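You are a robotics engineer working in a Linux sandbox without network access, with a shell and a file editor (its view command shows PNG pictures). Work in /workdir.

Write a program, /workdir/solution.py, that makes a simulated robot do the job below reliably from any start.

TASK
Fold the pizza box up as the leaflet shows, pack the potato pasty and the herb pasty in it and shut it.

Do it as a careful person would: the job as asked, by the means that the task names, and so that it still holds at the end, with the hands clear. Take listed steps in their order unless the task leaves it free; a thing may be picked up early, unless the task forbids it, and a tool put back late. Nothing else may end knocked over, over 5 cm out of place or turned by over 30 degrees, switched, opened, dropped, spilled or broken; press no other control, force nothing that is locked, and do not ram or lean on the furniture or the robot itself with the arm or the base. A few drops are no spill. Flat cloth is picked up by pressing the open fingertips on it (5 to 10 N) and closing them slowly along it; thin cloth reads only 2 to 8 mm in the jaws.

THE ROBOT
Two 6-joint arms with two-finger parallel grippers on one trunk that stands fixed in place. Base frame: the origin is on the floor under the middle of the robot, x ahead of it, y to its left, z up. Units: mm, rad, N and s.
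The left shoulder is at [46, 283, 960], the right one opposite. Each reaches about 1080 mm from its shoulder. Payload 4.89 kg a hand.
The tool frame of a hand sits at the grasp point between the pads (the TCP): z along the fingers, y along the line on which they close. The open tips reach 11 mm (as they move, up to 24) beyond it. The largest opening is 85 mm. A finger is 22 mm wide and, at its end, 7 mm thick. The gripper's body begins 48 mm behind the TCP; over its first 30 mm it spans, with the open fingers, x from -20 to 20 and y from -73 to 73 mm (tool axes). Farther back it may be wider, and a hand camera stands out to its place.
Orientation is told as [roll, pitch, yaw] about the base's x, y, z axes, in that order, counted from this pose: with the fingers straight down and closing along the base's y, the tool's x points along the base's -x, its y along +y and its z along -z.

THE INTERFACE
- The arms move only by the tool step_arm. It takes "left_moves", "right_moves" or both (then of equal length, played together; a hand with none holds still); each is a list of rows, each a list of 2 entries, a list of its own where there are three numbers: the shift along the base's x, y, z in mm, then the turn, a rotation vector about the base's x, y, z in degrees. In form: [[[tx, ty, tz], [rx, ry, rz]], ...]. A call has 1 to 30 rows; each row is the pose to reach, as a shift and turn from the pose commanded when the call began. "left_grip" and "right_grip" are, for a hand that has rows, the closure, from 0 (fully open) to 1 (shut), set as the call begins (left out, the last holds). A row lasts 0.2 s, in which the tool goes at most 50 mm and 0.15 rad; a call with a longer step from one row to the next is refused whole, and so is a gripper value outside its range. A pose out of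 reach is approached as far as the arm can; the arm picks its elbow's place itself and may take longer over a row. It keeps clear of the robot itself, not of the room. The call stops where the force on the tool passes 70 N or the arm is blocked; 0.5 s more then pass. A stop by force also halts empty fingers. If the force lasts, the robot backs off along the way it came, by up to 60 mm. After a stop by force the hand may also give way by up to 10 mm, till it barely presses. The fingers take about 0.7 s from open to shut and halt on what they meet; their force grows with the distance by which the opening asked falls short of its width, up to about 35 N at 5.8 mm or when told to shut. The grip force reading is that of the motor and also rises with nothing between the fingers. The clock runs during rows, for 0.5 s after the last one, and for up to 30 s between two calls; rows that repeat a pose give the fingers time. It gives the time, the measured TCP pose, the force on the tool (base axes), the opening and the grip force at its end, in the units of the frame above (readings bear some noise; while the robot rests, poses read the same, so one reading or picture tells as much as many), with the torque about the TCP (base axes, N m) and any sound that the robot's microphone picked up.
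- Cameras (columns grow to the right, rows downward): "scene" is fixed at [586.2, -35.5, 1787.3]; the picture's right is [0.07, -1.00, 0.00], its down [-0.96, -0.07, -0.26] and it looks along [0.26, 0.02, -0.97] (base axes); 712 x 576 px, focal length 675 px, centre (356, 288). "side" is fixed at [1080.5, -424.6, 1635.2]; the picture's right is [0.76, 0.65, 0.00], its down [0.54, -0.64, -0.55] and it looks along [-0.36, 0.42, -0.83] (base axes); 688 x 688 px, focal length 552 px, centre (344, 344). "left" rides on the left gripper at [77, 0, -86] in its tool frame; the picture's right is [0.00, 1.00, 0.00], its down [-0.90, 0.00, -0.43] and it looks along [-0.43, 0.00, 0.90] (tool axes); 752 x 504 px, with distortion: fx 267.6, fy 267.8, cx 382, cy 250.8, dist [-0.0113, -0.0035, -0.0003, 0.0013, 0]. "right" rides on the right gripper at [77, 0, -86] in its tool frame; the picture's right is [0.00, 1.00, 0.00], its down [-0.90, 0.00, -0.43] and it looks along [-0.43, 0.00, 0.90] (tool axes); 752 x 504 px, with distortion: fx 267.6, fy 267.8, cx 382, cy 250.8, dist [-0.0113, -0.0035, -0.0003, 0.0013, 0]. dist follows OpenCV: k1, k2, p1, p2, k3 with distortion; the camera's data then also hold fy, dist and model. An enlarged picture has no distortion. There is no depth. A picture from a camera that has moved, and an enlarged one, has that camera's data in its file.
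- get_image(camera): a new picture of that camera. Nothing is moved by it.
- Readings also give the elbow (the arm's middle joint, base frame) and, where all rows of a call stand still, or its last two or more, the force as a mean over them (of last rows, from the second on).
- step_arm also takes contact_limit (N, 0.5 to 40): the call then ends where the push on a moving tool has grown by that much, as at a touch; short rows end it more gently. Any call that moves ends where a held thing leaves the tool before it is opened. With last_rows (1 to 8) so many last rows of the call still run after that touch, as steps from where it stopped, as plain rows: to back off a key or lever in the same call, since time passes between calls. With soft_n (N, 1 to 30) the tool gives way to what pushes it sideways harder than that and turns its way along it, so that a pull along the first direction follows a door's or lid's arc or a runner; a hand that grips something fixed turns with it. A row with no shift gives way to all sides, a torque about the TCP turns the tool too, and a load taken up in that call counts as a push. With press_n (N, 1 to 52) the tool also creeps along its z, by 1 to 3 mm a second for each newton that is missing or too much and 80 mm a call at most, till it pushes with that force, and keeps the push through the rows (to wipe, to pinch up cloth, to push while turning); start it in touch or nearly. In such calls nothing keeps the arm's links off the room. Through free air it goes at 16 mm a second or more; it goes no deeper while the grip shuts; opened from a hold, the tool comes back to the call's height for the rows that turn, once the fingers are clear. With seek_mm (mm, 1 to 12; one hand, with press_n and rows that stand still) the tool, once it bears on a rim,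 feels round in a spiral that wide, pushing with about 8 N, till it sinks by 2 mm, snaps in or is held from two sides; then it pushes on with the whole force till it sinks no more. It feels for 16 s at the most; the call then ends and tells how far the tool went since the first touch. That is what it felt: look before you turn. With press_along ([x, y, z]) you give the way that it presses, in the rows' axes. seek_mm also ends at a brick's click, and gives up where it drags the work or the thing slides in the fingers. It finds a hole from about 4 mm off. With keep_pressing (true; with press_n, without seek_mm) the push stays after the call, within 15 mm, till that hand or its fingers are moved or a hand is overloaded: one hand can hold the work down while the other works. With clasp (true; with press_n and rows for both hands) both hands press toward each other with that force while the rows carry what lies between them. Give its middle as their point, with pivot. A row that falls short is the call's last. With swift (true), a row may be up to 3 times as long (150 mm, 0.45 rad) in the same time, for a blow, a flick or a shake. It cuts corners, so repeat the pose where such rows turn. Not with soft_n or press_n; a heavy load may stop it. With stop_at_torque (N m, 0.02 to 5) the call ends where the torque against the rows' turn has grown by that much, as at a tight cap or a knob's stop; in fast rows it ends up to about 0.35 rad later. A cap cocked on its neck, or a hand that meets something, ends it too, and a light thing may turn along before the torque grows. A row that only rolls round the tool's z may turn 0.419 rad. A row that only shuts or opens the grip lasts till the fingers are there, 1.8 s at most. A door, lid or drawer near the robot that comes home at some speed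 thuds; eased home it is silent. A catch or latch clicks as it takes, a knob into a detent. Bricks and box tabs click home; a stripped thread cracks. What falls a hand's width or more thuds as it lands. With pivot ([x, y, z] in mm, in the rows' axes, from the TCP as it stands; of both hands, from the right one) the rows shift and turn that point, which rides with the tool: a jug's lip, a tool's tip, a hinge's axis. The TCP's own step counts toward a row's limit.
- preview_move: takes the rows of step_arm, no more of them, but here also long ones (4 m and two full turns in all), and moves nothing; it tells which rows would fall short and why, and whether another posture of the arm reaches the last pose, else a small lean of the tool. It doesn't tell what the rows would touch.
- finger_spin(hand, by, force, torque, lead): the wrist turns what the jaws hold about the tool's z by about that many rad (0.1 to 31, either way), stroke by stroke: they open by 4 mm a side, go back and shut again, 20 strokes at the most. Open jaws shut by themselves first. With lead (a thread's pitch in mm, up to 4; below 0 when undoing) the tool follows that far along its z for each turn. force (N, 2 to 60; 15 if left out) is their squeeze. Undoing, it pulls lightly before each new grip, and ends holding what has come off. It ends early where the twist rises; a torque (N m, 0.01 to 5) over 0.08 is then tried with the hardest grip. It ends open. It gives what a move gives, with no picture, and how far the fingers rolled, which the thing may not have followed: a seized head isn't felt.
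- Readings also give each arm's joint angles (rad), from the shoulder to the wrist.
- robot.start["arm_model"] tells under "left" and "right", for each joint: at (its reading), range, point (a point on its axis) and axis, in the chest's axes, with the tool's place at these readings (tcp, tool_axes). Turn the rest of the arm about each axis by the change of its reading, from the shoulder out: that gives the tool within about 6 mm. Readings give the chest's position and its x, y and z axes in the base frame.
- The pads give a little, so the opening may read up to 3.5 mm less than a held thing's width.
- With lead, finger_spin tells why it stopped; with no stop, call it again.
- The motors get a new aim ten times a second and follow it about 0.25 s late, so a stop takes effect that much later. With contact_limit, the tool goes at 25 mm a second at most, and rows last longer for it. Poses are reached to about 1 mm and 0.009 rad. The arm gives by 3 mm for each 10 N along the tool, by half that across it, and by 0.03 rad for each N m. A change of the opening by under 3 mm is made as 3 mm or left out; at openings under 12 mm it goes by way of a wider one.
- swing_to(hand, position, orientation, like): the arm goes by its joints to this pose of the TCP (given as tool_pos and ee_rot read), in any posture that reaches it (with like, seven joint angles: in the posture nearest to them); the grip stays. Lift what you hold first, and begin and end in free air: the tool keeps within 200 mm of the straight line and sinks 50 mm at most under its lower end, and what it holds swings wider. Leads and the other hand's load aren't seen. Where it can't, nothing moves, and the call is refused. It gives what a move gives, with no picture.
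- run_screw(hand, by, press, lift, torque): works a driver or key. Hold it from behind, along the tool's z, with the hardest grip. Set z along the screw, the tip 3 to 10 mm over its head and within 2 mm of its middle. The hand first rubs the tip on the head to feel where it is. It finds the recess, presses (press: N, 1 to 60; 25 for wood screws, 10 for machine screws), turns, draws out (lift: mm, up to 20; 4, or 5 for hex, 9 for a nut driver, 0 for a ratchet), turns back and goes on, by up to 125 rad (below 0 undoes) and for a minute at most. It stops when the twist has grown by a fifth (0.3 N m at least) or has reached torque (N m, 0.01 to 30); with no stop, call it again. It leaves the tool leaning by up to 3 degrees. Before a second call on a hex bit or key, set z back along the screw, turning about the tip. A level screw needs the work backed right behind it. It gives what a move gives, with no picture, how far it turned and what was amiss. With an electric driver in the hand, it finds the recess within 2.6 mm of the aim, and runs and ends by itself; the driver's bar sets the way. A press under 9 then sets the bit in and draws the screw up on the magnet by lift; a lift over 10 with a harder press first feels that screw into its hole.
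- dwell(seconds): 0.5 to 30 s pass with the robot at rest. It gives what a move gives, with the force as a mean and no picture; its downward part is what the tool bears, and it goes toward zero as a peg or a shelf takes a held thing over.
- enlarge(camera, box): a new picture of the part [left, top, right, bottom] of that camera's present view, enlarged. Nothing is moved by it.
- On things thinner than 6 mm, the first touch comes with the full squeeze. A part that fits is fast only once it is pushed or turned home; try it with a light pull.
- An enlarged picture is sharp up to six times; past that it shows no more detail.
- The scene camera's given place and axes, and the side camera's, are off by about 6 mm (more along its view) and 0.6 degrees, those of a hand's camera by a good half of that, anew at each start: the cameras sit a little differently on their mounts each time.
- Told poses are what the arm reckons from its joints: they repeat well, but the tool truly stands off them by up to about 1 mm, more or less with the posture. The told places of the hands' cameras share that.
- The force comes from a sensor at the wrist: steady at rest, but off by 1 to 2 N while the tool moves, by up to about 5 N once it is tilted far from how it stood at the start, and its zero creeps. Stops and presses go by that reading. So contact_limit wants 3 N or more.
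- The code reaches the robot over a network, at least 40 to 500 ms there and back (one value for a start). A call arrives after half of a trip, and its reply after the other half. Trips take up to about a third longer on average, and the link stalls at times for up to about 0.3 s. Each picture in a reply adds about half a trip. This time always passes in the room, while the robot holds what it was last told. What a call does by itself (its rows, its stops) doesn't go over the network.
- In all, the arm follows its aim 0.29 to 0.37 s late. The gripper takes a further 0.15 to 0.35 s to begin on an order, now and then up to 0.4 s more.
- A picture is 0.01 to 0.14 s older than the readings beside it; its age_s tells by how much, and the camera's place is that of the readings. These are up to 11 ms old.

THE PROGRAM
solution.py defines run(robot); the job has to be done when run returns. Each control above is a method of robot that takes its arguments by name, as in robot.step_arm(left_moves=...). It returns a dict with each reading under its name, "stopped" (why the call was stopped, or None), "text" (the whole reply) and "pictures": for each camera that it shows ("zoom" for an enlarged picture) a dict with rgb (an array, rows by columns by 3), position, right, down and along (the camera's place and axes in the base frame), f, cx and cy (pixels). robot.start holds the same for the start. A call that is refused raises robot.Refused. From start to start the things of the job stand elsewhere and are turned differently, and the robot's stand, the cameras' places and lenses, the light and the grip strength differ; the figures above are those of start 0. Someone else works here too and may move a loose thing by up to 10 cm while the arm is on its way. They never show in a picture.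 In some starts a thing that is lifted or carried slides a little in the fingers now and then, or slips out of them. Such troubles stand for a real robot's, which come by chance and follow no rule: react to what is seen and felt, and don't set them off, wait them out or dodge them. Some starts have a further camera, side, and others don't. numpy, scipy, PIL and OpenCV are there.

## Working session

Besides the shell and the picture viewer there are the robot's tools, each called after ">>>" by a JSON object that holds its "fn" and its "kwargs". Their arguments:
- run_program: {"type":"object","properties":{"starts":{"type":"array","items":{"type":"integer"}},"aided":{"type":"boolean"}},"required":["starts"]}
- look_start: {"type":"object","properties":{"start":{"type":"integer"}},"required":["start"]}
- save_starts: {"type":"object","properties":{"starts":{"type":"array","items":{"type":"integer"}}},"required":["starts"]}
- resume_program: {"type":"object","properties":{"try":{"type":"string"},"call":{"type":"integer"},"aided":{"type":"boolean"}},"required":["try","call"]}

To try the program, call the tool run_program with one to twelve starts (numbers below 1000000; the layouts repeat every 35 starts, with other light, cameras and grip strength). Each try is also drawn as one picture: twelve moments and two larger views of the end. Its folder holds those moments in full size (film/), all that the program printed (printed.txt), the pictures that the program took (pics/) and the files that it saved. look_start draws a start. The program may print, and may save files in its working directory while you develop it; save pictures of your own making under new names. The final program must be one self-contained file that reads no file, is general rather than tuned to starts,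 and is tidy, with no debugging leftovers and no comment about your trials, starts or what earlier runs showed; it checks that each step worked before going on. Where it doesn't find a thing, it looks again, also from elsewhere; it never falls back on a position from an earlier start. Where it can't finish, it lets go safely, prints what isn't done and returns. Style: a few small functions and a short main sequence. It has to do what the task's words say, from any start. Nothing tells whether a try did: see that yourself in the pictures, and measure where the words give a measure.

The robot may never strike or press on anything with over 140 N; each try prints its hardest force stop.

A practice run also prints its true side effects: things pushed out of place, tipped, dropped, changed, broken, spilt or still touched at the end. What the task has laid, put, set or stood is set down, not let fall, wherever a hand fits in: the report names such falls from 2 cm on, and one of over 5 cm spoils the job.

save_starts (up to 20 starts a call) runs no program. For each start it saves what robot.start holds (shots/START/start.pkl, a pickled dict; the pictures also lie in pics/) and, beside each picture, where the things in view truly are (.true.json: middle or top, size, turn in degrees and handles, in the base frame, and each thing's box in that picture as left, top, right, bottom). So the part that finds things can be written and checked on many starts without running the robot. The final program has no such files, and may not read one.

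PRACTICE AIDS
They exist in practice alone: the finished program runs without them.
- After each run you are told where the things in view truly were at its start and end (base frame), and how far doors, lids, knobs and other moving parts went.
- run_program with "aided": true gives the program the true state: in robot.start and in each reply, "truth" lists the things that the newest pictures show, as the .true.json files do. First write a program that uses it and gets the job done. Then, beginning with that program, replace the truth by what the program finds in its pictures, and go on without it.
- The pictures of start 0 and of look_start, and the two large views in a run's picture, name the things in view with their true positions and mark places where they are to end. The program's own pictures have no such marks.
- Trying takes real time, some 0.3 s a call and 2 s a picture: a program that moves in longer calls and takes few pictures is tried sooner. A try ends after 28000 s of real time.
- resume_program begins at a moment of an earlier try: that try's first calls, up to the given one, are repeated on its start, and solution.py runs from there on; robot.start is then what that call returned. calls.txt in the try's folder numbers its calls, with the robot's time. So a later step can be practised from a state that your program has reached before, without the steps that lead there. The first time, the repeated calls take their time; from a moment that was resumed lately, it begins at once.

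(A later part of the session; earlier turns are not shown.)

>>> {"fn": "resume_program", "kwargs": {"try": "024_start0", "call": 130, "aided": true}}

```text
start 0: the program ran to its end; ended at 486 s after 161 calls; force stops 0; side effects: pastybox lid is still touched; picture: runs/034_start0/film.png
truly, at the start (base frame, mm): pizza box middle [786.0, 38.0, 741.0], turned 4.0 degrees; potato pasty middle [869.0, -239.0, 763.0], turned -105.0 degrees; pizza box inside top [786.0, 40.0, 743.0], turned 4.0 degrees; herb pasty middle [963.0, -274.0, 763.0], turned -114.0 degrees; pizza box left lid wing middle [673.0, 251.0, 741.0], turned to 0.0 degrees (shut 90.0, open 0.0); pizza box left back ear middle [672.0, 140.0, 741.0], turned to 0.0 degrees (shut 90.0, open 0.0); pizza box lid middle [769.0, 255.0, 741.0], turned to 0.0 degrees (shut 90.0, open 0.0); pizza box back wall middle [778.0, 149.0, 741.0], turned to -0.0 degrees (shut 90.0, open 0.0); pizza box left side middle [680.0, 30.0, 741.0], turned to 0.0 degrees (shut 90.0, open 0.0); pizza box lid flap middle [762.0, 356.0, 741.0], turned to 0.0 degrees (shut 90.0, open 0.0); pizza box left front ear middle [689.0, -82.0, 741.0], turned to -0.0 degrees (shut 90.0, open 0.0); pizza box inner wall middle [799.0, -128.0, 741.0], turned to 0.0 degrees (shut 90.0, open 0.0); pizza box right lid wing middle [865.0, 265.0, 741.0], turned to 0.0 degrees (shut 90.0, open 0.0)
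truly, at the end (base frame, mm): pizza box middle [637.0, 87.0, 741.0], turned -2.0 degrees; pizza box wall top middle [634.0, 4.0, 790.0], turned to 93.2 degrees (shut 90.0, open 0.0); pizza box lid flap middle [634.0, 14.0, 764.0], turned to 97.3 degrees (shut 90.0, open 0.0); pizza box inner wall middle [634.0, 8.0, 766.0], turned to 85.9 degrees (shut 90.0, open 0.0); pizza box front wall middle [634.0, 0.0, 766.0], turned to 89.4 degrees (shut 90.0, open 0.0); pizza box lid middle [637.0, 92.0, 787.0], turned to 92.0 degrees (shut 90.0, open 0.0); pizza box left front ear middle [582.0, 6.0, 766.0], turned to 89.6 degrees (shut 90.0, open 0.0); pizza box left lid wing middle [559.0, 92.0, 768.0], turned to 87.8 degrees (shut 90.0, open 0.0); pizza box right lid wing middle [715.0, 87.0, 768.0], turned to 87.8 degrees (shut 90.0, open 0.0); pizza box left side middle [555.0, 90.0, 766.0], turned to 89.5 degrees (shut 90.0, open 0.0); pizza box right side middle [718.0, 84.0, 766.0], turned to 89.8 degrees (shut 90.0, open 0.0); pizza box back wall middle [640.0, 174.0, 766.0], turned to 90.5 degrees (shut 90.0, open 0.0); pizza box left back ear middle [586.0, 171.0, 766.0], turned to 91.7 degrees (shut 90.0, open 0.0); cooling board middle [916.0, -257.0, 746.0], turned -110.0 degrees
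truly, parts that move: pizza box left lid wing turns from 90 (shut) to 0 (open) degrees: 0 at the start, 0 to 98.1 on the way, 87.8 at the end; pizza box left back ear turns from 90 (shut) to 0 (open) degrees: 0 at the start, 0 to 91.8 on the way, 91.7 at the end; pizza box lid turns from 90 (shut) to 0 (open) degrees: 0 at the start, -1 to 92 on the way, 92 at the end; pizza box back wall turns from 90 (shut) to 0 (open) degrees: -0 at the start, -0.1 to 90.5 on the way, 90.5 at the end; pizza box left side turns from 90 (shut) to 0 (open) degrees: 0 at the start, 0 to 91.7 on the way, 89.5 at the end; pizza box lid flap turns from 90 (shut) to 0 (open) degrees: 0 at the start, 0 to 167.1 on the way, 97.3 at the end; pizza box left front ear turns from 90 (shut) to 0 (open) degrees: -0 at the start, -0 to 90 on the way, 89.6 at the end; pizza box inner wall turns from 90 (shut) to 0 (open) degrees: 0 at the start, 0 to 110.5 on the way, 85.9 at the end
 Rbe=90 F=89 T=93 I=86 B=28 Rw=57 flap=98 {'name': 'herb pasty', 'centre': [963.0, -274.0, 763.0], 'size': [109.0, 52.0, 22.0], 'yaw': -114.0, 'tilt': 0, 'foot_top_z': [752.0, 773.0]}
406s see  [648 138] 0 s0.19 (p err [-10   9  -9] 1) [ 970 -282] 65 s0.10 (h err [ 4 10  0] -1)
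409s see  [ 962 -278] 65 s0.13 (h err [4 1 0] -1)
411s see  [ 962 -278] 65 s0.12 (h err [4 1 0] -1)
416s felt: e=[-1.8 -2.2  0. ] F=[ 0.4 -0.2  1.1] w=76.0   12.729945825397646
419s gripped: e=[-1.2 -2.2 -0.1] F=[ 0.5 -0.2  0.2] w=51.2   51.0 1.0
423s gripped: e=[-1.5 -2.2 -0.3] F=[ 0.6 -0.   0.4] w=50.4   49.5 2.3
424s lifted: e=[-1.3 -2.3  0.1] F=[ 0.9 -0.5 -0.9] w=50.4 box [-4 -1  2] 1 Ls=90 Rs=90 Lbe=92 Rbe=90 F=89 T=93 I=86 B=28 Rw=57 flap=98 2.6 None
431s set: e=[0. 0. 0.] F=[ 0.2 -1.4 -0.7] w=50.4   False 2.6
435s see  [632  82] 0 s0.16 (h err [ 7 -1 -9] -1) [650 142] -15 s0.12 (p err [-13   3  -9] -15)
451s swung: e=[-0.4 -0.5 -0.3] F=[0.8 0.9 2. ] w=50.4 box [-5 -1  1] 1 Ls=89.8 Rs=90.1 Lfe=90.0 Rbe=90.1 F=89.6 T=93.3 I=85.9 B=90.5 lid=29.4 Lw=55.9 Rw=57.3 flap=97.5 [ 0.4 -1.3 20.6]
455s beside: e=[-0.4  0.3  0.3] F=[0.  1.3 0.1] w=0.0 box [-5 -3  1] 0 Ls=89.8 Rs=90.1 Lfe=89.6 Lbe=91.8 Rbe=90.1 T=93.3 I=85.9 B=90.5 lid=27.8 Lw=55.9 Rw=57.3 flap=97.5 [0.2 1.1 1.6]
457s wings in: e=[ 1.8  0.1 -0.2] F=[5.6 0.8 1.8] w=51.2 box [-2 -9  1] -1 Ls=89.8 Rs=90.1 Lfe=89.6 Lbe=91.8 Rbe=90.1 T=93.2 I=85.9 B=90.4 lid=25.0 Lw=96.0 Rw=85.3 flap=97.5 [5.6 0.8 1.8] [-5.4 -0.2  0.5]
460s lowered: e=[ 1.1  0.6 -0.3] F=[4.6 1.4 0.8] w=50.8 box [-1 -9  2] -2 Ls=89.8 Rs=89.9 Lfe=89.6 Lbe=91.8 Rbe=90.1 F=89.4 T=93.2 I=85.9 lid=51.9 Lw=95.8 Rw=87.8 flap=97.5 [4.6 1.4 0.8] [-3.7  0.   2.6]
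462s wings free: e=[ 0.1  0.5 -1. ] F=[0.1 0.2 0.5] w=50.4 box [  2 -10   1] -2 Ls=89.5 Rs=89.9 Lfe=89.6 Lbe=91.8 Rbe=90.1 T=93.2 I=85.9 B=90.5 lid=52.4 Lw=87.2 Rw=87.7 flap=97.5 [0.1 0.2 0.5] [1.3 0.8 0.4]
464s down: e=[ 0.1 -0.3  0.1] F=[-0.4 -0.8  3.4] w=50.4 box [  2 -10   1] -2 Ls=89.5 Rs=89.8 Lfe=89.6 Rbe=90.1 F=89.4 T=93.2 I=85.9 B=90.5 lid=86.2 Lw=87.7 Rw=87.8 flap=97.4
466s released: e=[0. 0. 0.] F=[-0.2  0.3  0.3] w=50.4 box [  2 -10   1] -2 Ls=89.5 Rs=89.8 Lfe=89.6 Lbe=91.8 Rbe=90.1 F=89.4 T=93.2 I=85.9 lid=86.2 Lw=87.7 Rw=87.8 flap=97.4
476s later: e=[ 0.1 -0.  -0.3] F=[-0.4  0.2  0.3] w=50.4 box [  2 -10   1] -2 Ls=89.5 Rs=89.8 Lfe=89.6 Lbe=91.8 Rbe=90.1 F=89.4 T=93.2 I=85.9 lid=86.2 Lw=87.7 Rw=87.8 flap=97.4
EXC Trouble('the right hand did not find the lid') ['main:1076', 'shut_lid:811', 'feel:189']
```

```bash
cd /workdir
grep -v EXTRA runs/034_start0/printed.txt | cut -c1-210 | sed -n 8,40p; ls runs/034_start0/pics | tail -32; tail -50 runs/034_start0/calls.txt | cut -c1-100
```

```text
294s panel held: e=[-0.3 -1.1  0.4] F=[-4.5 -3.   0.4] w=0.0 box [ 1  9 38] 1 tilt25 Ls=90 Rs=90 Lbe=92 Rbe=90 F=89 T=93 I=86 B=25 Lw=98
296s panel done: e=[ 1. -0.  0.] F=[-0.5 -0.4  0.3] w=0.0 box [ 1  9 38] 1 tilt25 Ls=90 Rs=90 Lbe=92 Rbe=90 F=89 T=93 I=86 B=25 Lw=56
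307s squeezed: e=[ 5.5 -0.2  2.3] F=[15.2 -2.5  0.6] w=0.0   [ 1.9 -0.  -3. ]
311s prised: e=[ 5.1 -0.4  3.4] F=[15.7 -2.3  4. ] w=0.0 box [ 1  9 38] 1 tilt25 Ls=90 Rs=90 Lbe=92 Rbe=90 F=89 T=93 I=86 B=25 Lw=56 Rw=34 True
323s panel held: e=[ 1.3 -0.8  1. ] F=[ 3.3 -1.5  1.7] w=0.0 box [ 2  9 38] 1 tilt25 Ls=90 Rs=90 Lbe=92 Rbe=90 F=89 T=93 I=86 B=25 Lw=56 Rw=101
325s panel done: e=[-0.5 -0.3 -0.2] F=[-0.1 -0.2  0.6] w=0.0 box [ 2  9 38] 1 tilt25 Ls=90 Rs=90 Lbe=92 Rbe=90 F=89 T=93 I=86 B=25 Lw=56 Rw=57
336s squeezed: e=[0.3 5.6 1.8] F=[-1.4 18.3  5.3] w=0.0   [ 0.  -0.2 -2.7]
339s prised: e=[0.3 5.7 2.3] F=[-1.1 17.4  7. ] w=0.0 box [ 2  9 38] 1 tilt25 Ls=90 Rs=90 Lbe=92 Rbe=90 F=89 T=93 I=86 B=25 Lw=56 Rw=57 flap=33 True
351s panel held: e=[-0.4 -0.2  0.6] F=[1.1 0.5 3.1] w=0.0 box [ 2  9 38] 1 tilt25 Ls=90 Rs=90 Lbe=92 Rbe=90 F=89 T=93 I=86 B=25 Lw=56 Rw=57 flap=167
353s panel done: e=[-0.4 -0.1  0.5] F=[-0.2 -0.5  0.4] w=0.0 box [ 2  9 38] 1 tilt25 Ls=90 Rs=90 Lbe=92 Rbe=90 F=89 T=93 I=86 B=25 Lw=56 Rw=57 flap=98
356s lid folded: e=[0. 0. 0.] F=[ 0.7  0.5 -0.6] w=0.0 box [1 0 1] 1 Ls=90 Rs=90 Lbe=92 Rbe=90 F=89 T=93 I=86 B=28 Lw=56 Rw=57 flap=98
365s steady: e=[ 1.9  0.2 -1.7] F=[ 1.3 -0.9 10.8] w=0.0 box [0 0 2] 1 Ls=90 Rs=90 Lbe=92 Rbe=90 F=89 T=93 I=86 B=28 Lw=56 Rw=57 flap=98
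368s astray: e=[  38.5  571.2 -114.4] F=[ 1.1  0.9 -0.2] w=84.8   {'left_mean force': [0.98, -1.11, 11.57], 'left_still pressing with': 12, 'right_mean force': [0.96, 1.09, -0.17]}
371s see  [ 876 -250] 75 s0.14 (p err [ 9 10  0] 0) [ 970 -282] 65 s0.10 (h err [ 4 10  0] -1)
374s see  [ 870 -244] 75 s0.17 (p err [5 2 0] 0) [ 962 -278] 65 s0.11 (h err [4 1 0] -1)
379s felt: e=[-0.2  0.   0. ] F=[ 0.7 -0.2  0.9] w=76.0   12.429945825397692
381s gripped: e=[ 0.5 -0.  -0.2] F=[ 0.1 -0.7  0. ] w=52.1   51.0 1.6
383s lifted: e=[-0.3 -0.3 -0.3] F=[ 0.5 -0.8 -0.4] w=52.1 box [-3 -1  2] 1 Ls=90 Rs=90 Lbe=92 Rbe=90 F=89 T=93 I=86 B=28 Rw=57 flap=98 2.1 None
391s set: e=[0. 0. 0.] F=[ 0.6 -0.3  0.4] w=51.7   False 2.1
395s see  [632 110] 0 s0.20 (p err [ 7 -1 -9] 0) [652  16] 0 s0.05 (p err [-13  93  -9] 0)
402s pushed back: e=[0. 0. 0.] F=[ 1.3 -0.4  0. ] w=0.0 box [-4 -1  2] 1 Ls=90 Rs=90 Lfe=90 Lbe=92 Rbe=90 F=89 T=93 I=86 B=28 Rw=57 flap=98 {'name': 'herb pasty', 'centre': [963.0, -274.0, 763.0], 'size': [109.
406s see  [648 138] 0 s0.19 (p err [-10   9  -9] 1) [ 970 -282] 65 s0.10 (h err [ 4 10  0] -1)
409s see  [ 962 -278] 65 s0.13 (h err [4 1 0] -1)
411s see  [ 962 -278] 65 s0.12 (h err [4 1 0] -1)
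416s felt: e=[-1.8 -2.2  0. ] F=[ 0.4 -0.2  1.1] w=76.0   12.729945825397646
419s gripped: e=[-1.2 -2.2 -0.1] F=[ 0.5 -0.2  0.2] w=51.2   51.0 1.0
423s gripped: e=[-1.5 -2.2 -0.3] F=[ 0.6 -0.   0.4] w=50.4   49.5 2.3
424s lifted: e=[-1.3 -2.3  0.1] F=[ 0.9 -0.5 -0.9] w=50.4 box [-4 -1  2] 1 Ls=90 Rs=90 Lbe=92 Rbe=90 F=89 T=93 I=86 B=28 Rw=57 flap=98 2.6 None
431s set: e=[0. 0. 0.] F=[ 0.2 -1.4 -0.7] w=50.4   False 2.6
435s see  [632  82] 0 s0.16 (h err [ 7 -1 -9] -1) [650 142] -15 s0.12 (p err [-13   3  -9] -15)
451s swung: e=[-0.4 -0.5 -0.3] F=[0.8 0.9 2. ] w=50.4 box [-5 -1  1] 1 Ls=89.8 Rs=90.1 Lfe=90.0 Rbe=90.1 F=89.6 T=93.3 I=85.9 B=90.5 lid=29.4 Lw=55.9 Rw=57.3 flap=97.5 [ 0.4 -1.3 20.6]
455s beside: e=[-0.4  0.3  0.3] F=[0.  1.3 0.1] w=0.0 box [-5 -3  1] 0 Ls=89.8 Rs=90.1 Lfe=89.6 Lbe=91.8 Rbe=90.1 T=93.3 I=85.9 B=90.5 lid=27.8 Lw=55.9 Rw=57.3 flap=97.5 [0.2 1.1 1.6]
457s wings in: e=[ 1.8  0.1 -0.2] F=[5.6 0.8 1.8] w=51.2 box [-2 -9  1] -1 Ls=89.8 Rs=90.1 Lfe=89.6 Lbe=91.8 Rbe=90.1 T=93.2 I=85.9 B=90.4 lid=25.0 Lw=96.0 Rw=85.3 flap=97.5 [5.6 0.8 1.8] [-5.4 -0.2  0.5]
267_right.json
267_right.png
275_right.json
275_right.png
281_right.json
281_right.png
283_scene.json
283_scene.png
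287_right.json
287_right.png
290_right.json
290_right.png
299_right.json
299_right.png
307_right.json
307_right.png
316_side.json
316_side.png
320_side.json
320_side.png
322_side.json
322_side.png
324_side.json
324_side.png
326_side.json
326_side.png
328_side.json
328_side.png
330_side.json
330_side.png
333_side.json
333_side.png
242 406.6 s preview_move
243 408.7 s step_arm
244 408.8 s get_image
245 409.7 s preview_move
246 411.0 s step_arm
247 411.1 s get_image
248 412.0 s preview_move
249 414.2 s step_arm
250 416.4 s step_arm
251 417.5 s step_arm
252 419.2 s step_arm
253 420.8 s step_arm
254 422.6 s step_arm
255 423.9 s step_arm
256 424.0 s get_image
257 429.2 s step_arm
258 431.1 s step_arm
259 432.2 s step_arm
260 433.3 s step_arm
261 433.4 s preview_move
262 435.0 s step_arm
263 435.1 s get_image
264 435.8 s preview_move
265 437.4 s step_arm
266 439.4 s step_arm
267 440.6 s step_arm
268 442.3 s step_arm
269 444.2 s step_arm
270 447.1 s step_arm
271 451.2 s step_arm
272 451.3 s get_image
273 452.3 s step_arm
274 454.6 s step_arm
275 454.7 s get_image
276 457.1 s step_arm
277 457.2 s get_image
278 460.0 s step_arm
279 460.1 s get_image
280 461.5 s step_arm
281 461.6 s get_image
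282 464.4 s step_arm
283 464.5 s get_image
284 465.6 s step_arm
285 465.8 s get_image
286 476.4 s dwell
287 476.5 s get_image
288 478.4 s step_arm
289 480.6 s step_arm
290 483.1 s step_arm
291 485.8 s step_arm
```

View /workdir/runs/034_start0/film.png

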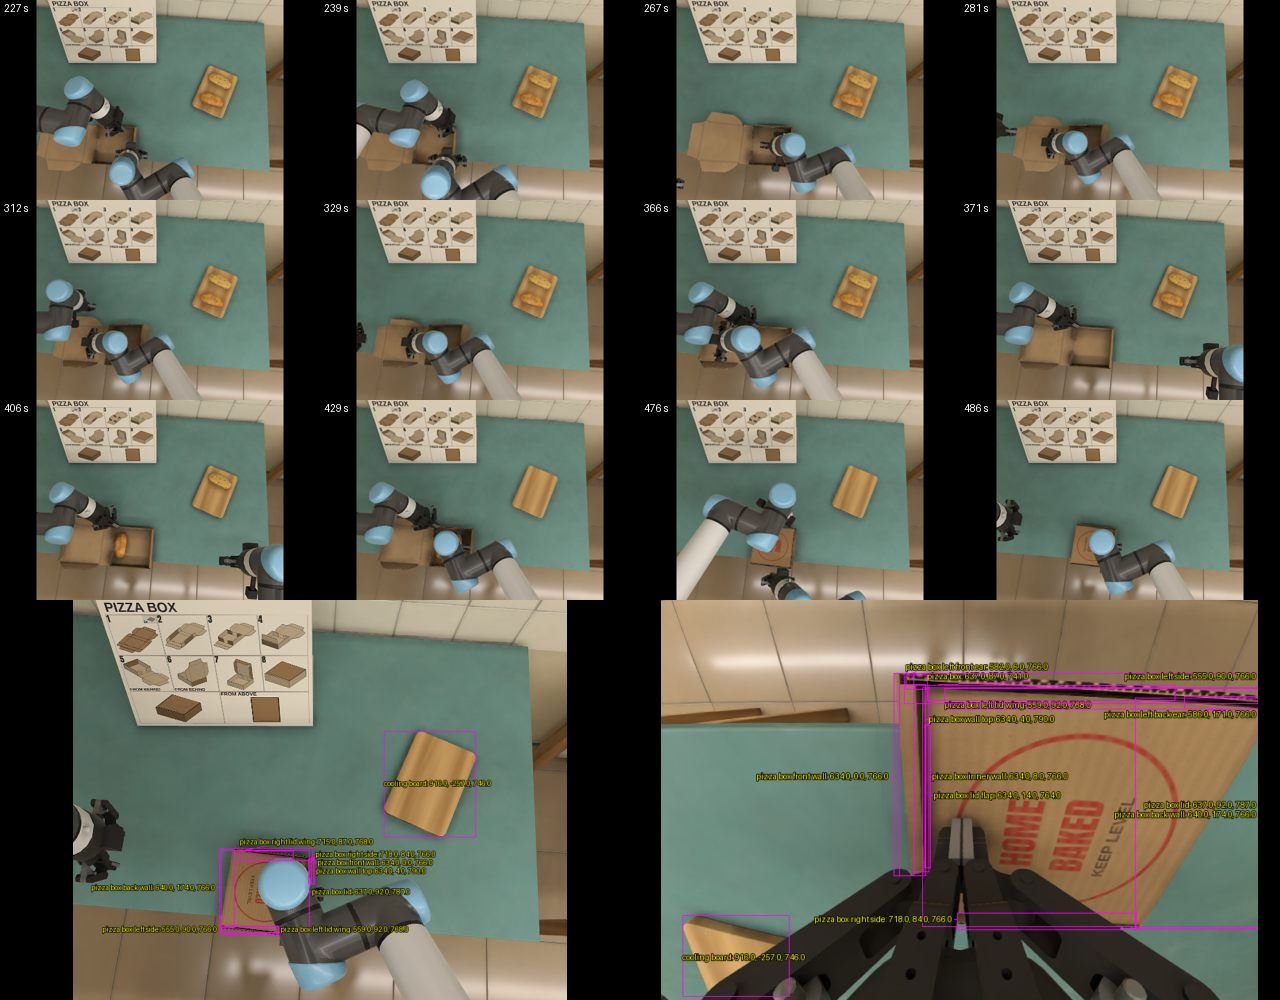

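```bash
cd /workdir; cat dev/t1.py dev/t2.py dev/t3.py dev/t4.py dev/t5.py; grep -v EXTRA runs/017_start0/printed.txt | cut -c1-170 | head -32
```

```text
def drag(cell,goal):
    h=cell.left; cell.frame=true_frame(cell); rot=attitude()
    h.travel(tip_at((0,0,110),rot,opening=85),opening=85)
    h.move(tip_at((0,0,11),rot,opening=85)); h.feel(-16*UP,'floor',limit=4,step=3)
    p=h.target; h.move(p,p,p,press_n=10,press_along=[0,0,-1]); h.sync(); p=h.target
    cell.frame=goal
    h.move(p,step=20,degrees=4,press_n=10,press_along=[0,0,-1]); dbg('dragged',h)
    h.rise(150)
def sides(cell):
    L,R=cell.left,cell.right
    L.travel(tip_at((-100,150,150),attitude()))
    R.pin(attitude(0,-30,90),0,-15); dbg('pin',R)
    fold_side(L,-1)
    fold_side(L,1)
def backears(cell):
    L,R=cell.left,cell.right
    fold_ear(L,1,1,attitude())
    fold_ear(L,-1,1,attitude())
def mock_run(robot):
    cell=Cell(robot); cell.frame=true_frame(cell); L,R=cell.left,cell.right
    L.travel(tip_at((-100,150,150),attitude()))
    R.pin(attitude(0,-30,90),0,-15)
    fold_side(L,-1)
    fold_side(L,1)
    fold_ear(L,1,1,attitude())
    fold_ear(L,-1,1,attitude())
def run(robot):
    cell=Cell(robot); note(robot.start)
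    drag(cell,Frame([690,170,740],0))
    cell.frame=true_frame(cell); print(cell.frame.origin,cell.frame.yaw)
    sides(cell); backears(cell)
def mock_run(robot):
    cell=Cell(robot); cell.frame=true_frame(cell); L,R=cell.left,cell.right
    L.pin(attitude(0,28,0),0,5)
    raise_front(R)
def run(robot):
    cell=Cell(robot); cell.frame=Frame([700.5,148,740],-2.5); L,R=cell.left,cell.right
    raise_front(R); dbg('x',R,cam='side')
def run(robot):
    cell=Cell(robot); cell.frame=Frame([700.5,148,740],-2.5); h=cell.right
    hinge, out = np.array([0, -END_V, CARD / 2]), np.array([0.0, -1.0, 0.0]); Ln=104.2
    for name,rot,q in (('narrow',attitude(spin=90),4),('narrow',attitude(spin=90),2.5)):
        at=lambda p: tip_at(p,rot,-out)
        s=on_panel(hinge,out,0,Ln+5)
        h.travel(at(s+70*UP),opening=0); h.move(at(s+4*UP)); h.feel(-12*UP,'t',step=1.5); dbg('table',h,pic=False); h.feel(-14*out,'e',limit=4,step=1.5)
        err=h.target[0]-at(on_panel(hinge,out,0,Ln))[0]; p0=at(on_panel(hinge,out,0,Ln))[0]; dbg('edge',h,err)
        robot.enlarge(camera='right',box=[340,240,425,310])
        for a in (0,1,2,4,7,11):
            h.move(at(on_panel(hinge,out,a,Ln-q)+err),step=2); dbg(f'{a}',h,h.pose[0]-p0)
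        h.shift(15*out); dbg('off',h)
def mock_run(robot):
    cell=Cell(robot); f=true_frame(cell); cell.edge=f.origin[0]-52
    park(cell)
    drag(cell,Frame([850,262,740],30),f)
    drag(cell,Frame([850,-40,740],-29),f)
    cell.frame=f
    fold_walls(cell)
    raise_front(cell.right)
    roll_front(cell.right)
def main(robot):
    cell=Cell(watch(robot))
    place_blank(cell)
    fold_walls(cell)
    dbg('walls',cell.right,cell.frame.origin,cell.frame.yaw,cell.edge,cam='side')
    raise_front(cell.right)
    roll_front(cell.right)
    dbg('end',cell.right,cam='side')
def go(cell):
    L,R=cell.left,cell.right
    hold_by_ears(L)
    push_inner_wall(R)
    clamp_front(R)
    seat_tabs(L,R)
    dbg('end',L)
def mock_run(robot):
    cell=Cell(robot); cell.frame=true_frame(cell); go(cell)
def main(robot):
    cell=Cell(watch(robot)); cell.frame=Frame([633.6,170.5,740],0.87); cell.edge=579.6
    raise_front(cell.right); cell.left.rise(); go(cell)
11s blank [784.9  38.4 740. ] 4.5 mount [2.7 0.8 3.2 0.3 0.1 0. ] len 986.6666666666666 edge 579.6 true ([786.0, 38.0, 741.0], 4.0)
22s dragged: e=[ 2.8 -1.7 -4.2] F=[ 3.7 -5.3 15.8] w=0.0   [ 3.7 -5.3 19.3]
26s blank [651.  160.1 740. ] 2.2 mount [ 0.   0.1 -0.2 -0.   0.   0. ] len 820.0 edge None true ([652.0, 160.0, 742.0], 2.0)
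36s dragged: e=[ 3.7 -1.8 -4.1] F=[ 5.9 -5.5 18. ] w=0.0   [ 5.7 -3.5 15.9]
40s blank [633.6 170.5 740. ] 0.9 mount [ 0.   0.1 -0.2 -0.   0.   0. ] len 795.0 edge None true ([634.0, 171.0, 742.0], 1.0)
64s side done: e=[-0.4  0.5  0.5] F=[-0.  -0.6  0.1] w=0.0 box [1 0 1] 0 Ls=78 Lfe=-1 Lbe=-1
75s squeezed: e=[4.4 1.  1.6] F=[12.   0.  -0.2] w=0.0   [ 1.5  0.  -1. ]
78s prised: e=[ 0.1  0.5 -0.7] F=[ 0.2 -0.1 -0.6] w=0.0 box [1 0 1] 0 Ls=78 Rs=3 Lfe=-1 Lbe=-1 False
88s squeezed: e=[4.4 0.2 2. ] F=[12.1  0.2  0.1] w=0.0   [ 1.6  0.  -1. ]
91s prised: e=[2.4 0.6 0.8] F=[8.9 0.7 0.5] w=0.0 box [1 0 1] 1 Ls=78 Rs=37 Lfe=-1 Lbe=-1 True
105s side done: e=[-0.4  0.3 -0.1] F=[-0.2 -0.1 -0.6] w=0.0 box [1 1 1] 1 Ls=78 Rs=79 Lfe=-1 Lbe=-1
115s ear held: e=[-0.9 -0.1 -0.2] F=[-0.3  0.2  0.2] w=0.0 box [1 1 1] 1 Ls=78 Rs=75 Lfe=-1 Lbe=-1 Rbe=156
117s ear done: e=[-1.   0.2 -0. ] F=[-0.2  0.  -0.3] w=0.0 box [1 1 1] 1 Ls=78 Rs=75 Lfe=-1 Lbe=-1 Rbe=90
128s ear held: e=[-0.2 -0.1  0.2] F=[ 0.9 -0.   0.2] w=0.0 box [1 1 1] 1 Ls=73 Rs=75 Lfe=-1 Lbe=161 Rbe=90
130s ear done: e=[-0.9 -0.1 -0.2] F=[ 0.5 -0.  -0.4] w=0.0 box [1 1 1] 1 Ls=73 Rs=75 Lfe=-1 Lbe=94 Rbe=90
153s ear held: e=[ 0.3 -0.3 -0.9] F=[-0.5  0.   0.7] w=0.0 box [0 0 1] 0 Ls=73 Rs=75 Lfe=-1 Rfe=158 Lbe=94 Rbe=90
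155s ear done: e=[ 0.1 -0.4 -0.5] F=[0.5 0.3 0.3] w=0.0 box [0 0 1] 0 Ls=73 Rs=75 Lfe=-1 Rfe=92 Lbe=94 Rbe=90
165s ear held: e=[ 0.1 -0.3 -0.3] F=[0.9 0.2 1. ] w=0.0 box [0 0 1] 0 Ls=73 Rs=75 Lfe=158 Rfe=92 Lbe=94 Rbe=90
168s ear done: e=[-0.2  0.3 -0.4] F=[ 1.1 -0.3 -0.1] w=0.0 box [0 0 1] 0 Ls=73 Rs=75 Lfe=92 Rfe=92 Lbe=94 Rbe=90
168s walls: e=[-0.2  0.3 -0.4] F=[ 1.1 -0.3 -0.1] w=0.0 box [0 0 1] 0 Ls=73 Rs=75 Lfe=92 Rfe=92 Lbe=94 Rbe=90 [633.6 170.5 740. ] 0.8719304577967188 579.5707317073171
176s front lifted: e=[ 0.2 -0.4 -0.7] F=[ 0.4 -0.  -0.3] w=0.0 box [0 0 1] 0 Ls=73 Rs=75 Lfe=92 Rfe=92 Lbe=94 Rbe=90 F=86 T=6 I=5
179s front let go: e=[-0.2  0.1 -0.6] F=[-0.6  2.1 -0.7] w=0.0 box [0 0 1] 0 Ls=73 Rs=75 Lfe=92 Rfe=92 Lbe=94 Rbe=90 F=41 T=1 I=1
184s front up: e=[-0.5 -0.3 -0.4] F=[ 1.  -0.4 -1. ] w=37.6 box [1 0 1] 0 Ls=73 Rs=75 Lfe=92 Rfe=92 Lbe=94 Rbe=90 F=91 T=3 I=2
186s roll 25: e=[ 0.3 -0.8 -0.4] F=[ 0.9 -1.1 -0.1] w=38.4 box [1 0 1] 0 Ls=73 Rs=75 Lfe=105 Rfe=107 Lbe=94 Rbe=90 F=94 T=5 I=4 0.1
187s roll 50: e=[ 0.1 -0.7  1.2] F=[ 2.9 -2.1  3.6] w=38.9 box [1 0 1] 0 Ls=71 Rs=74 Lfe=129 Rfe=136 Lbe=94 Rbe=90 F=100 T=11 I=8 0.2
189s roll 75: e=[ 0.3 -1.   2.6] F=[ 1.  -2.5  4.9] w=38.4 box [1 0 1] 0 Ls=69 Rs=70 Lfe=144 Rfe=150 Lbe=94 Rbe=90 F=104 T=26 I=11 0.7
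190s roll 100: e=[-0.  -0.2  2.8] F=[ 1.2 -1.7  6.1] w=43.7 box [1 0 1] 0 Ls=67 Rs=67 Lfe=149 Rfe=150 Lbe=94 Rbe=90 F=106 T=54 I=10 1.4
192s roll 130: e=[0.3 0.4 4. ] F=[0.9 2.4 7.2] w=37.2 box [1 0 1] 0 Ls=66 Rs=66 Lfe=170 Rfe=170 Lbe=94 Rbe=90 F=107 T=100 I=8 2.3
194s roll 155: e=[0.2 3.8 9.3] F=[-0.6  7.  18.7] w=26.5 box [1 0 1] 0 Ls=65 Rs=65 Lfe=172 Rfe=172 Lbe=94 Rbe=90 F=106 T=124 I=3 6.8
196s roll 170: e=[ 0.3  3.2 13.1] F=[-4.   4.2 25.9] w=17.2 box [1 0 1] 0 Ls=65 Rs=65 Lfe=169 Rfe=169 Lbe=94 Rbe=90 F=95 T=140 8.5
198s clamped: e=[ 0.8  3.6 17.6] F=[-3.2  1.4 34.3] w=16.4 box [1 0 1] 0 Ls=65 Rs=65 Lfe=167 Rfe=167 Lbe=94 Rbe=90 F=91 T=154 I=-12 34.7
202s front done: e=[0. 0. 0.] F=[-0.4 -1.1  0.6] w=24.8 box [1 0 1] 0 Ls=65 Rs=65 Lfe=100 Rfe=101 Lbe=94 Rbe=90 F=61 T=87 I=1
```

```bash
cd /workdir; grep -v EXTRA runs/024_start0/printed.txt | cut -c1-190 | head -16; python3 mont.py 2>&1 | tail -3; cat mont.py
```

```text
176s front lifted: e=[0.1 0.1 0.3] F=[-0.1 -0.2 -0.1] w=0.0 box [0 0 1] 0 Ls=73 Rs=75 Lfe=92 Rfe=92 Lbe=94 Rbe=90 F=86 T=6 I=5
178s front let go: e=[-0.  -0.1 -0.4] F=[-0.3  1.8  0.1] w=0.0 box [0 0 1] 0 Ls=73 Rs=75 Lfe=92 Rfe=92 Lbe=94 Rbe=90 F=41 T=1 I=1
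184s on ears: e=[ 0.7 -0.1  0.3] F=[-0.1  0.   1. ] w=85.3 box [-1  1  1] 0 Ls=73 Rs=75 Lfe=92 Rfe=92 Lbe=94 Rbe=90 T=1 I=1
185s ears down: e=[ 0.6 -0.   1. ] F=[0.  0.2 3.1] w=58.0 box [-1  1  1] 0 Ls=88 Rs=88 Lfe=92 Rfe=92 Lbe=93 Rbe=90 T=1 I=1
187s ears pressed: e=[ 1.4 -0.4 -4.3] F=[ 0.   0.4 12.1] w=60.5 box [-1  1  1] 0 Ls=92 Rs=92 Lfe=92 Rfe=92 Lbe=93 Rbe=91 T=1 I=1
194s front up: e=[0.2 0.4 2.6] F=[ 0.1 -2.1  4.8] w=0.0 box [-1  1  1] 0 Ls=92 Rs=92 Lfe=92 Rfe=92 Lbe=93 Rbe=90 F=85 T=6 I=6
196s push: e=[0.3 0.2 1.9] F=[-0.6 -1.9  4. ] w=0.0 box [-1  2  1] 0 Ls=92 Rs=92 Lfe=92 Rfe=92 Lbe=93 Rbe=90 F=91 T=23 I=13
199s push: e=[0. 1. 3.] F=[1.3 0.3 4.8] w=0.0 box [-1  2  1] 0 Ls=92 Rs=92 Lfe=92 Rfe=92 Lbe=93 Rbe=90 F=91 T=57 I=13
202s push: e=[0.1 2.2 3.3] F=[-0.2  3.   6.7] w=0.0 box [-1  2  1] 0 Ls=92 Rs=92 Lfe=92 Rfe=92 Lbe=92 Rbe=90 F=89 T=79 I=66
209s pushed: e=[ 0.1 -0.6  0.1] F=[-0.3  0.5  0.6] w=0.0 box [-1  1  1] 0 Ls=92 Rs=92 Lfe=92 Rfe=92 Lbe=93 Rbe=90 F=51 T=45 I=37
215s lead: e=[ 0.3 -0.7  0.9] F=[1.5 0.6 2.6] w=48.3 box [-1  1  1] 0 Ls=92 Rs=92 Lfe=92 Rfe=92 Lbe=93 Rbe=90 F=82 T=60 I=45 [0.  0.3 7.8]
224s shut: e=[-0.   0.6  3. ] F=[0.5 3.9 7.1] w=9.2 box [0 0 1] 1 Ls=92 Rs=92 Lfe=90 Rfe=90 Lbe=92 Rbe=90 F=90 T=70 I=110 35.0
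228s over: e=[-0.  -0.4  2.8] F=[-1.2  0.5  6. ] w=9.2 box [ 0 -1  2] 1 Ls=92 Rs=92 Lfe=90 Rfe=90 Lbe=92 Rbe=90 F=90 T=70 I=110 [-0.9 -0.1  0.4]
230s touch: e=[ 0.2 -0.4  2.7] F=[0.  0.5 1.1] w=9.2 box [ 0 -1  2] 1 Ls=92 Rs=92 Lfe=90 Rfe=90 Lbe=92 Rbe=90 F=90 T=70 I=110 [-0.1  0.1 -0.4]
232s pressed: e=[ 0.2 -0.4  2.7] F=[3.7 0.7 0. ] w=9.2 box [ 0 -1  2] 1 Ls=92 Rs=92 Lfe=90 Rfe=90 Lbe=92 Rbe=90 F=90 T=70 I=110 [-7.3  0.4 24.2]
234s eased: e=[-0.2 -0.4  3.2] F=[0.3 0.8 0.8] w=13.2 box [ 0 -1  2] 1 Ls=92 Rs=92 Lfe=90 Rfe=90 Lbe=92 Rbe=90 F=90 T=70 I=109 [-6.5 -0.1 24. ]
    out,cols,w=sys.argv[1],int(sys.argv[2]),int(sys.argv[3]); fs=sys.argv[4:]
               ~~~~~~~~^^^
IndexError: list index out of range
import sys,glob
from PIL import Image,ImageDraw
# usage: mont.py out cols width files...
out,cols,w=sys.argv[1],int(sys.argv[2]),int(sys.argv[3]); fs=sys.argv[4:]
ims=[Image.open(f).convert('RGB') for f in fs]; ims=[i.resize((w,int(i.height*w/i.width)),Image.LANCZOS) for i in ims]
h=max(i.height for i in ims); W=Image.new('RGB',(cols*w,-(-len(ims)//cols)*h))
for k,i in enumerate(ims):
    ImageDraw.Draw(i).text((3,3),fs[k].split('/')[-1][:-4],fill=(255,255,0)); W.paste(i,(k%cols*w,k//cols*h))
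W.save(out)
```

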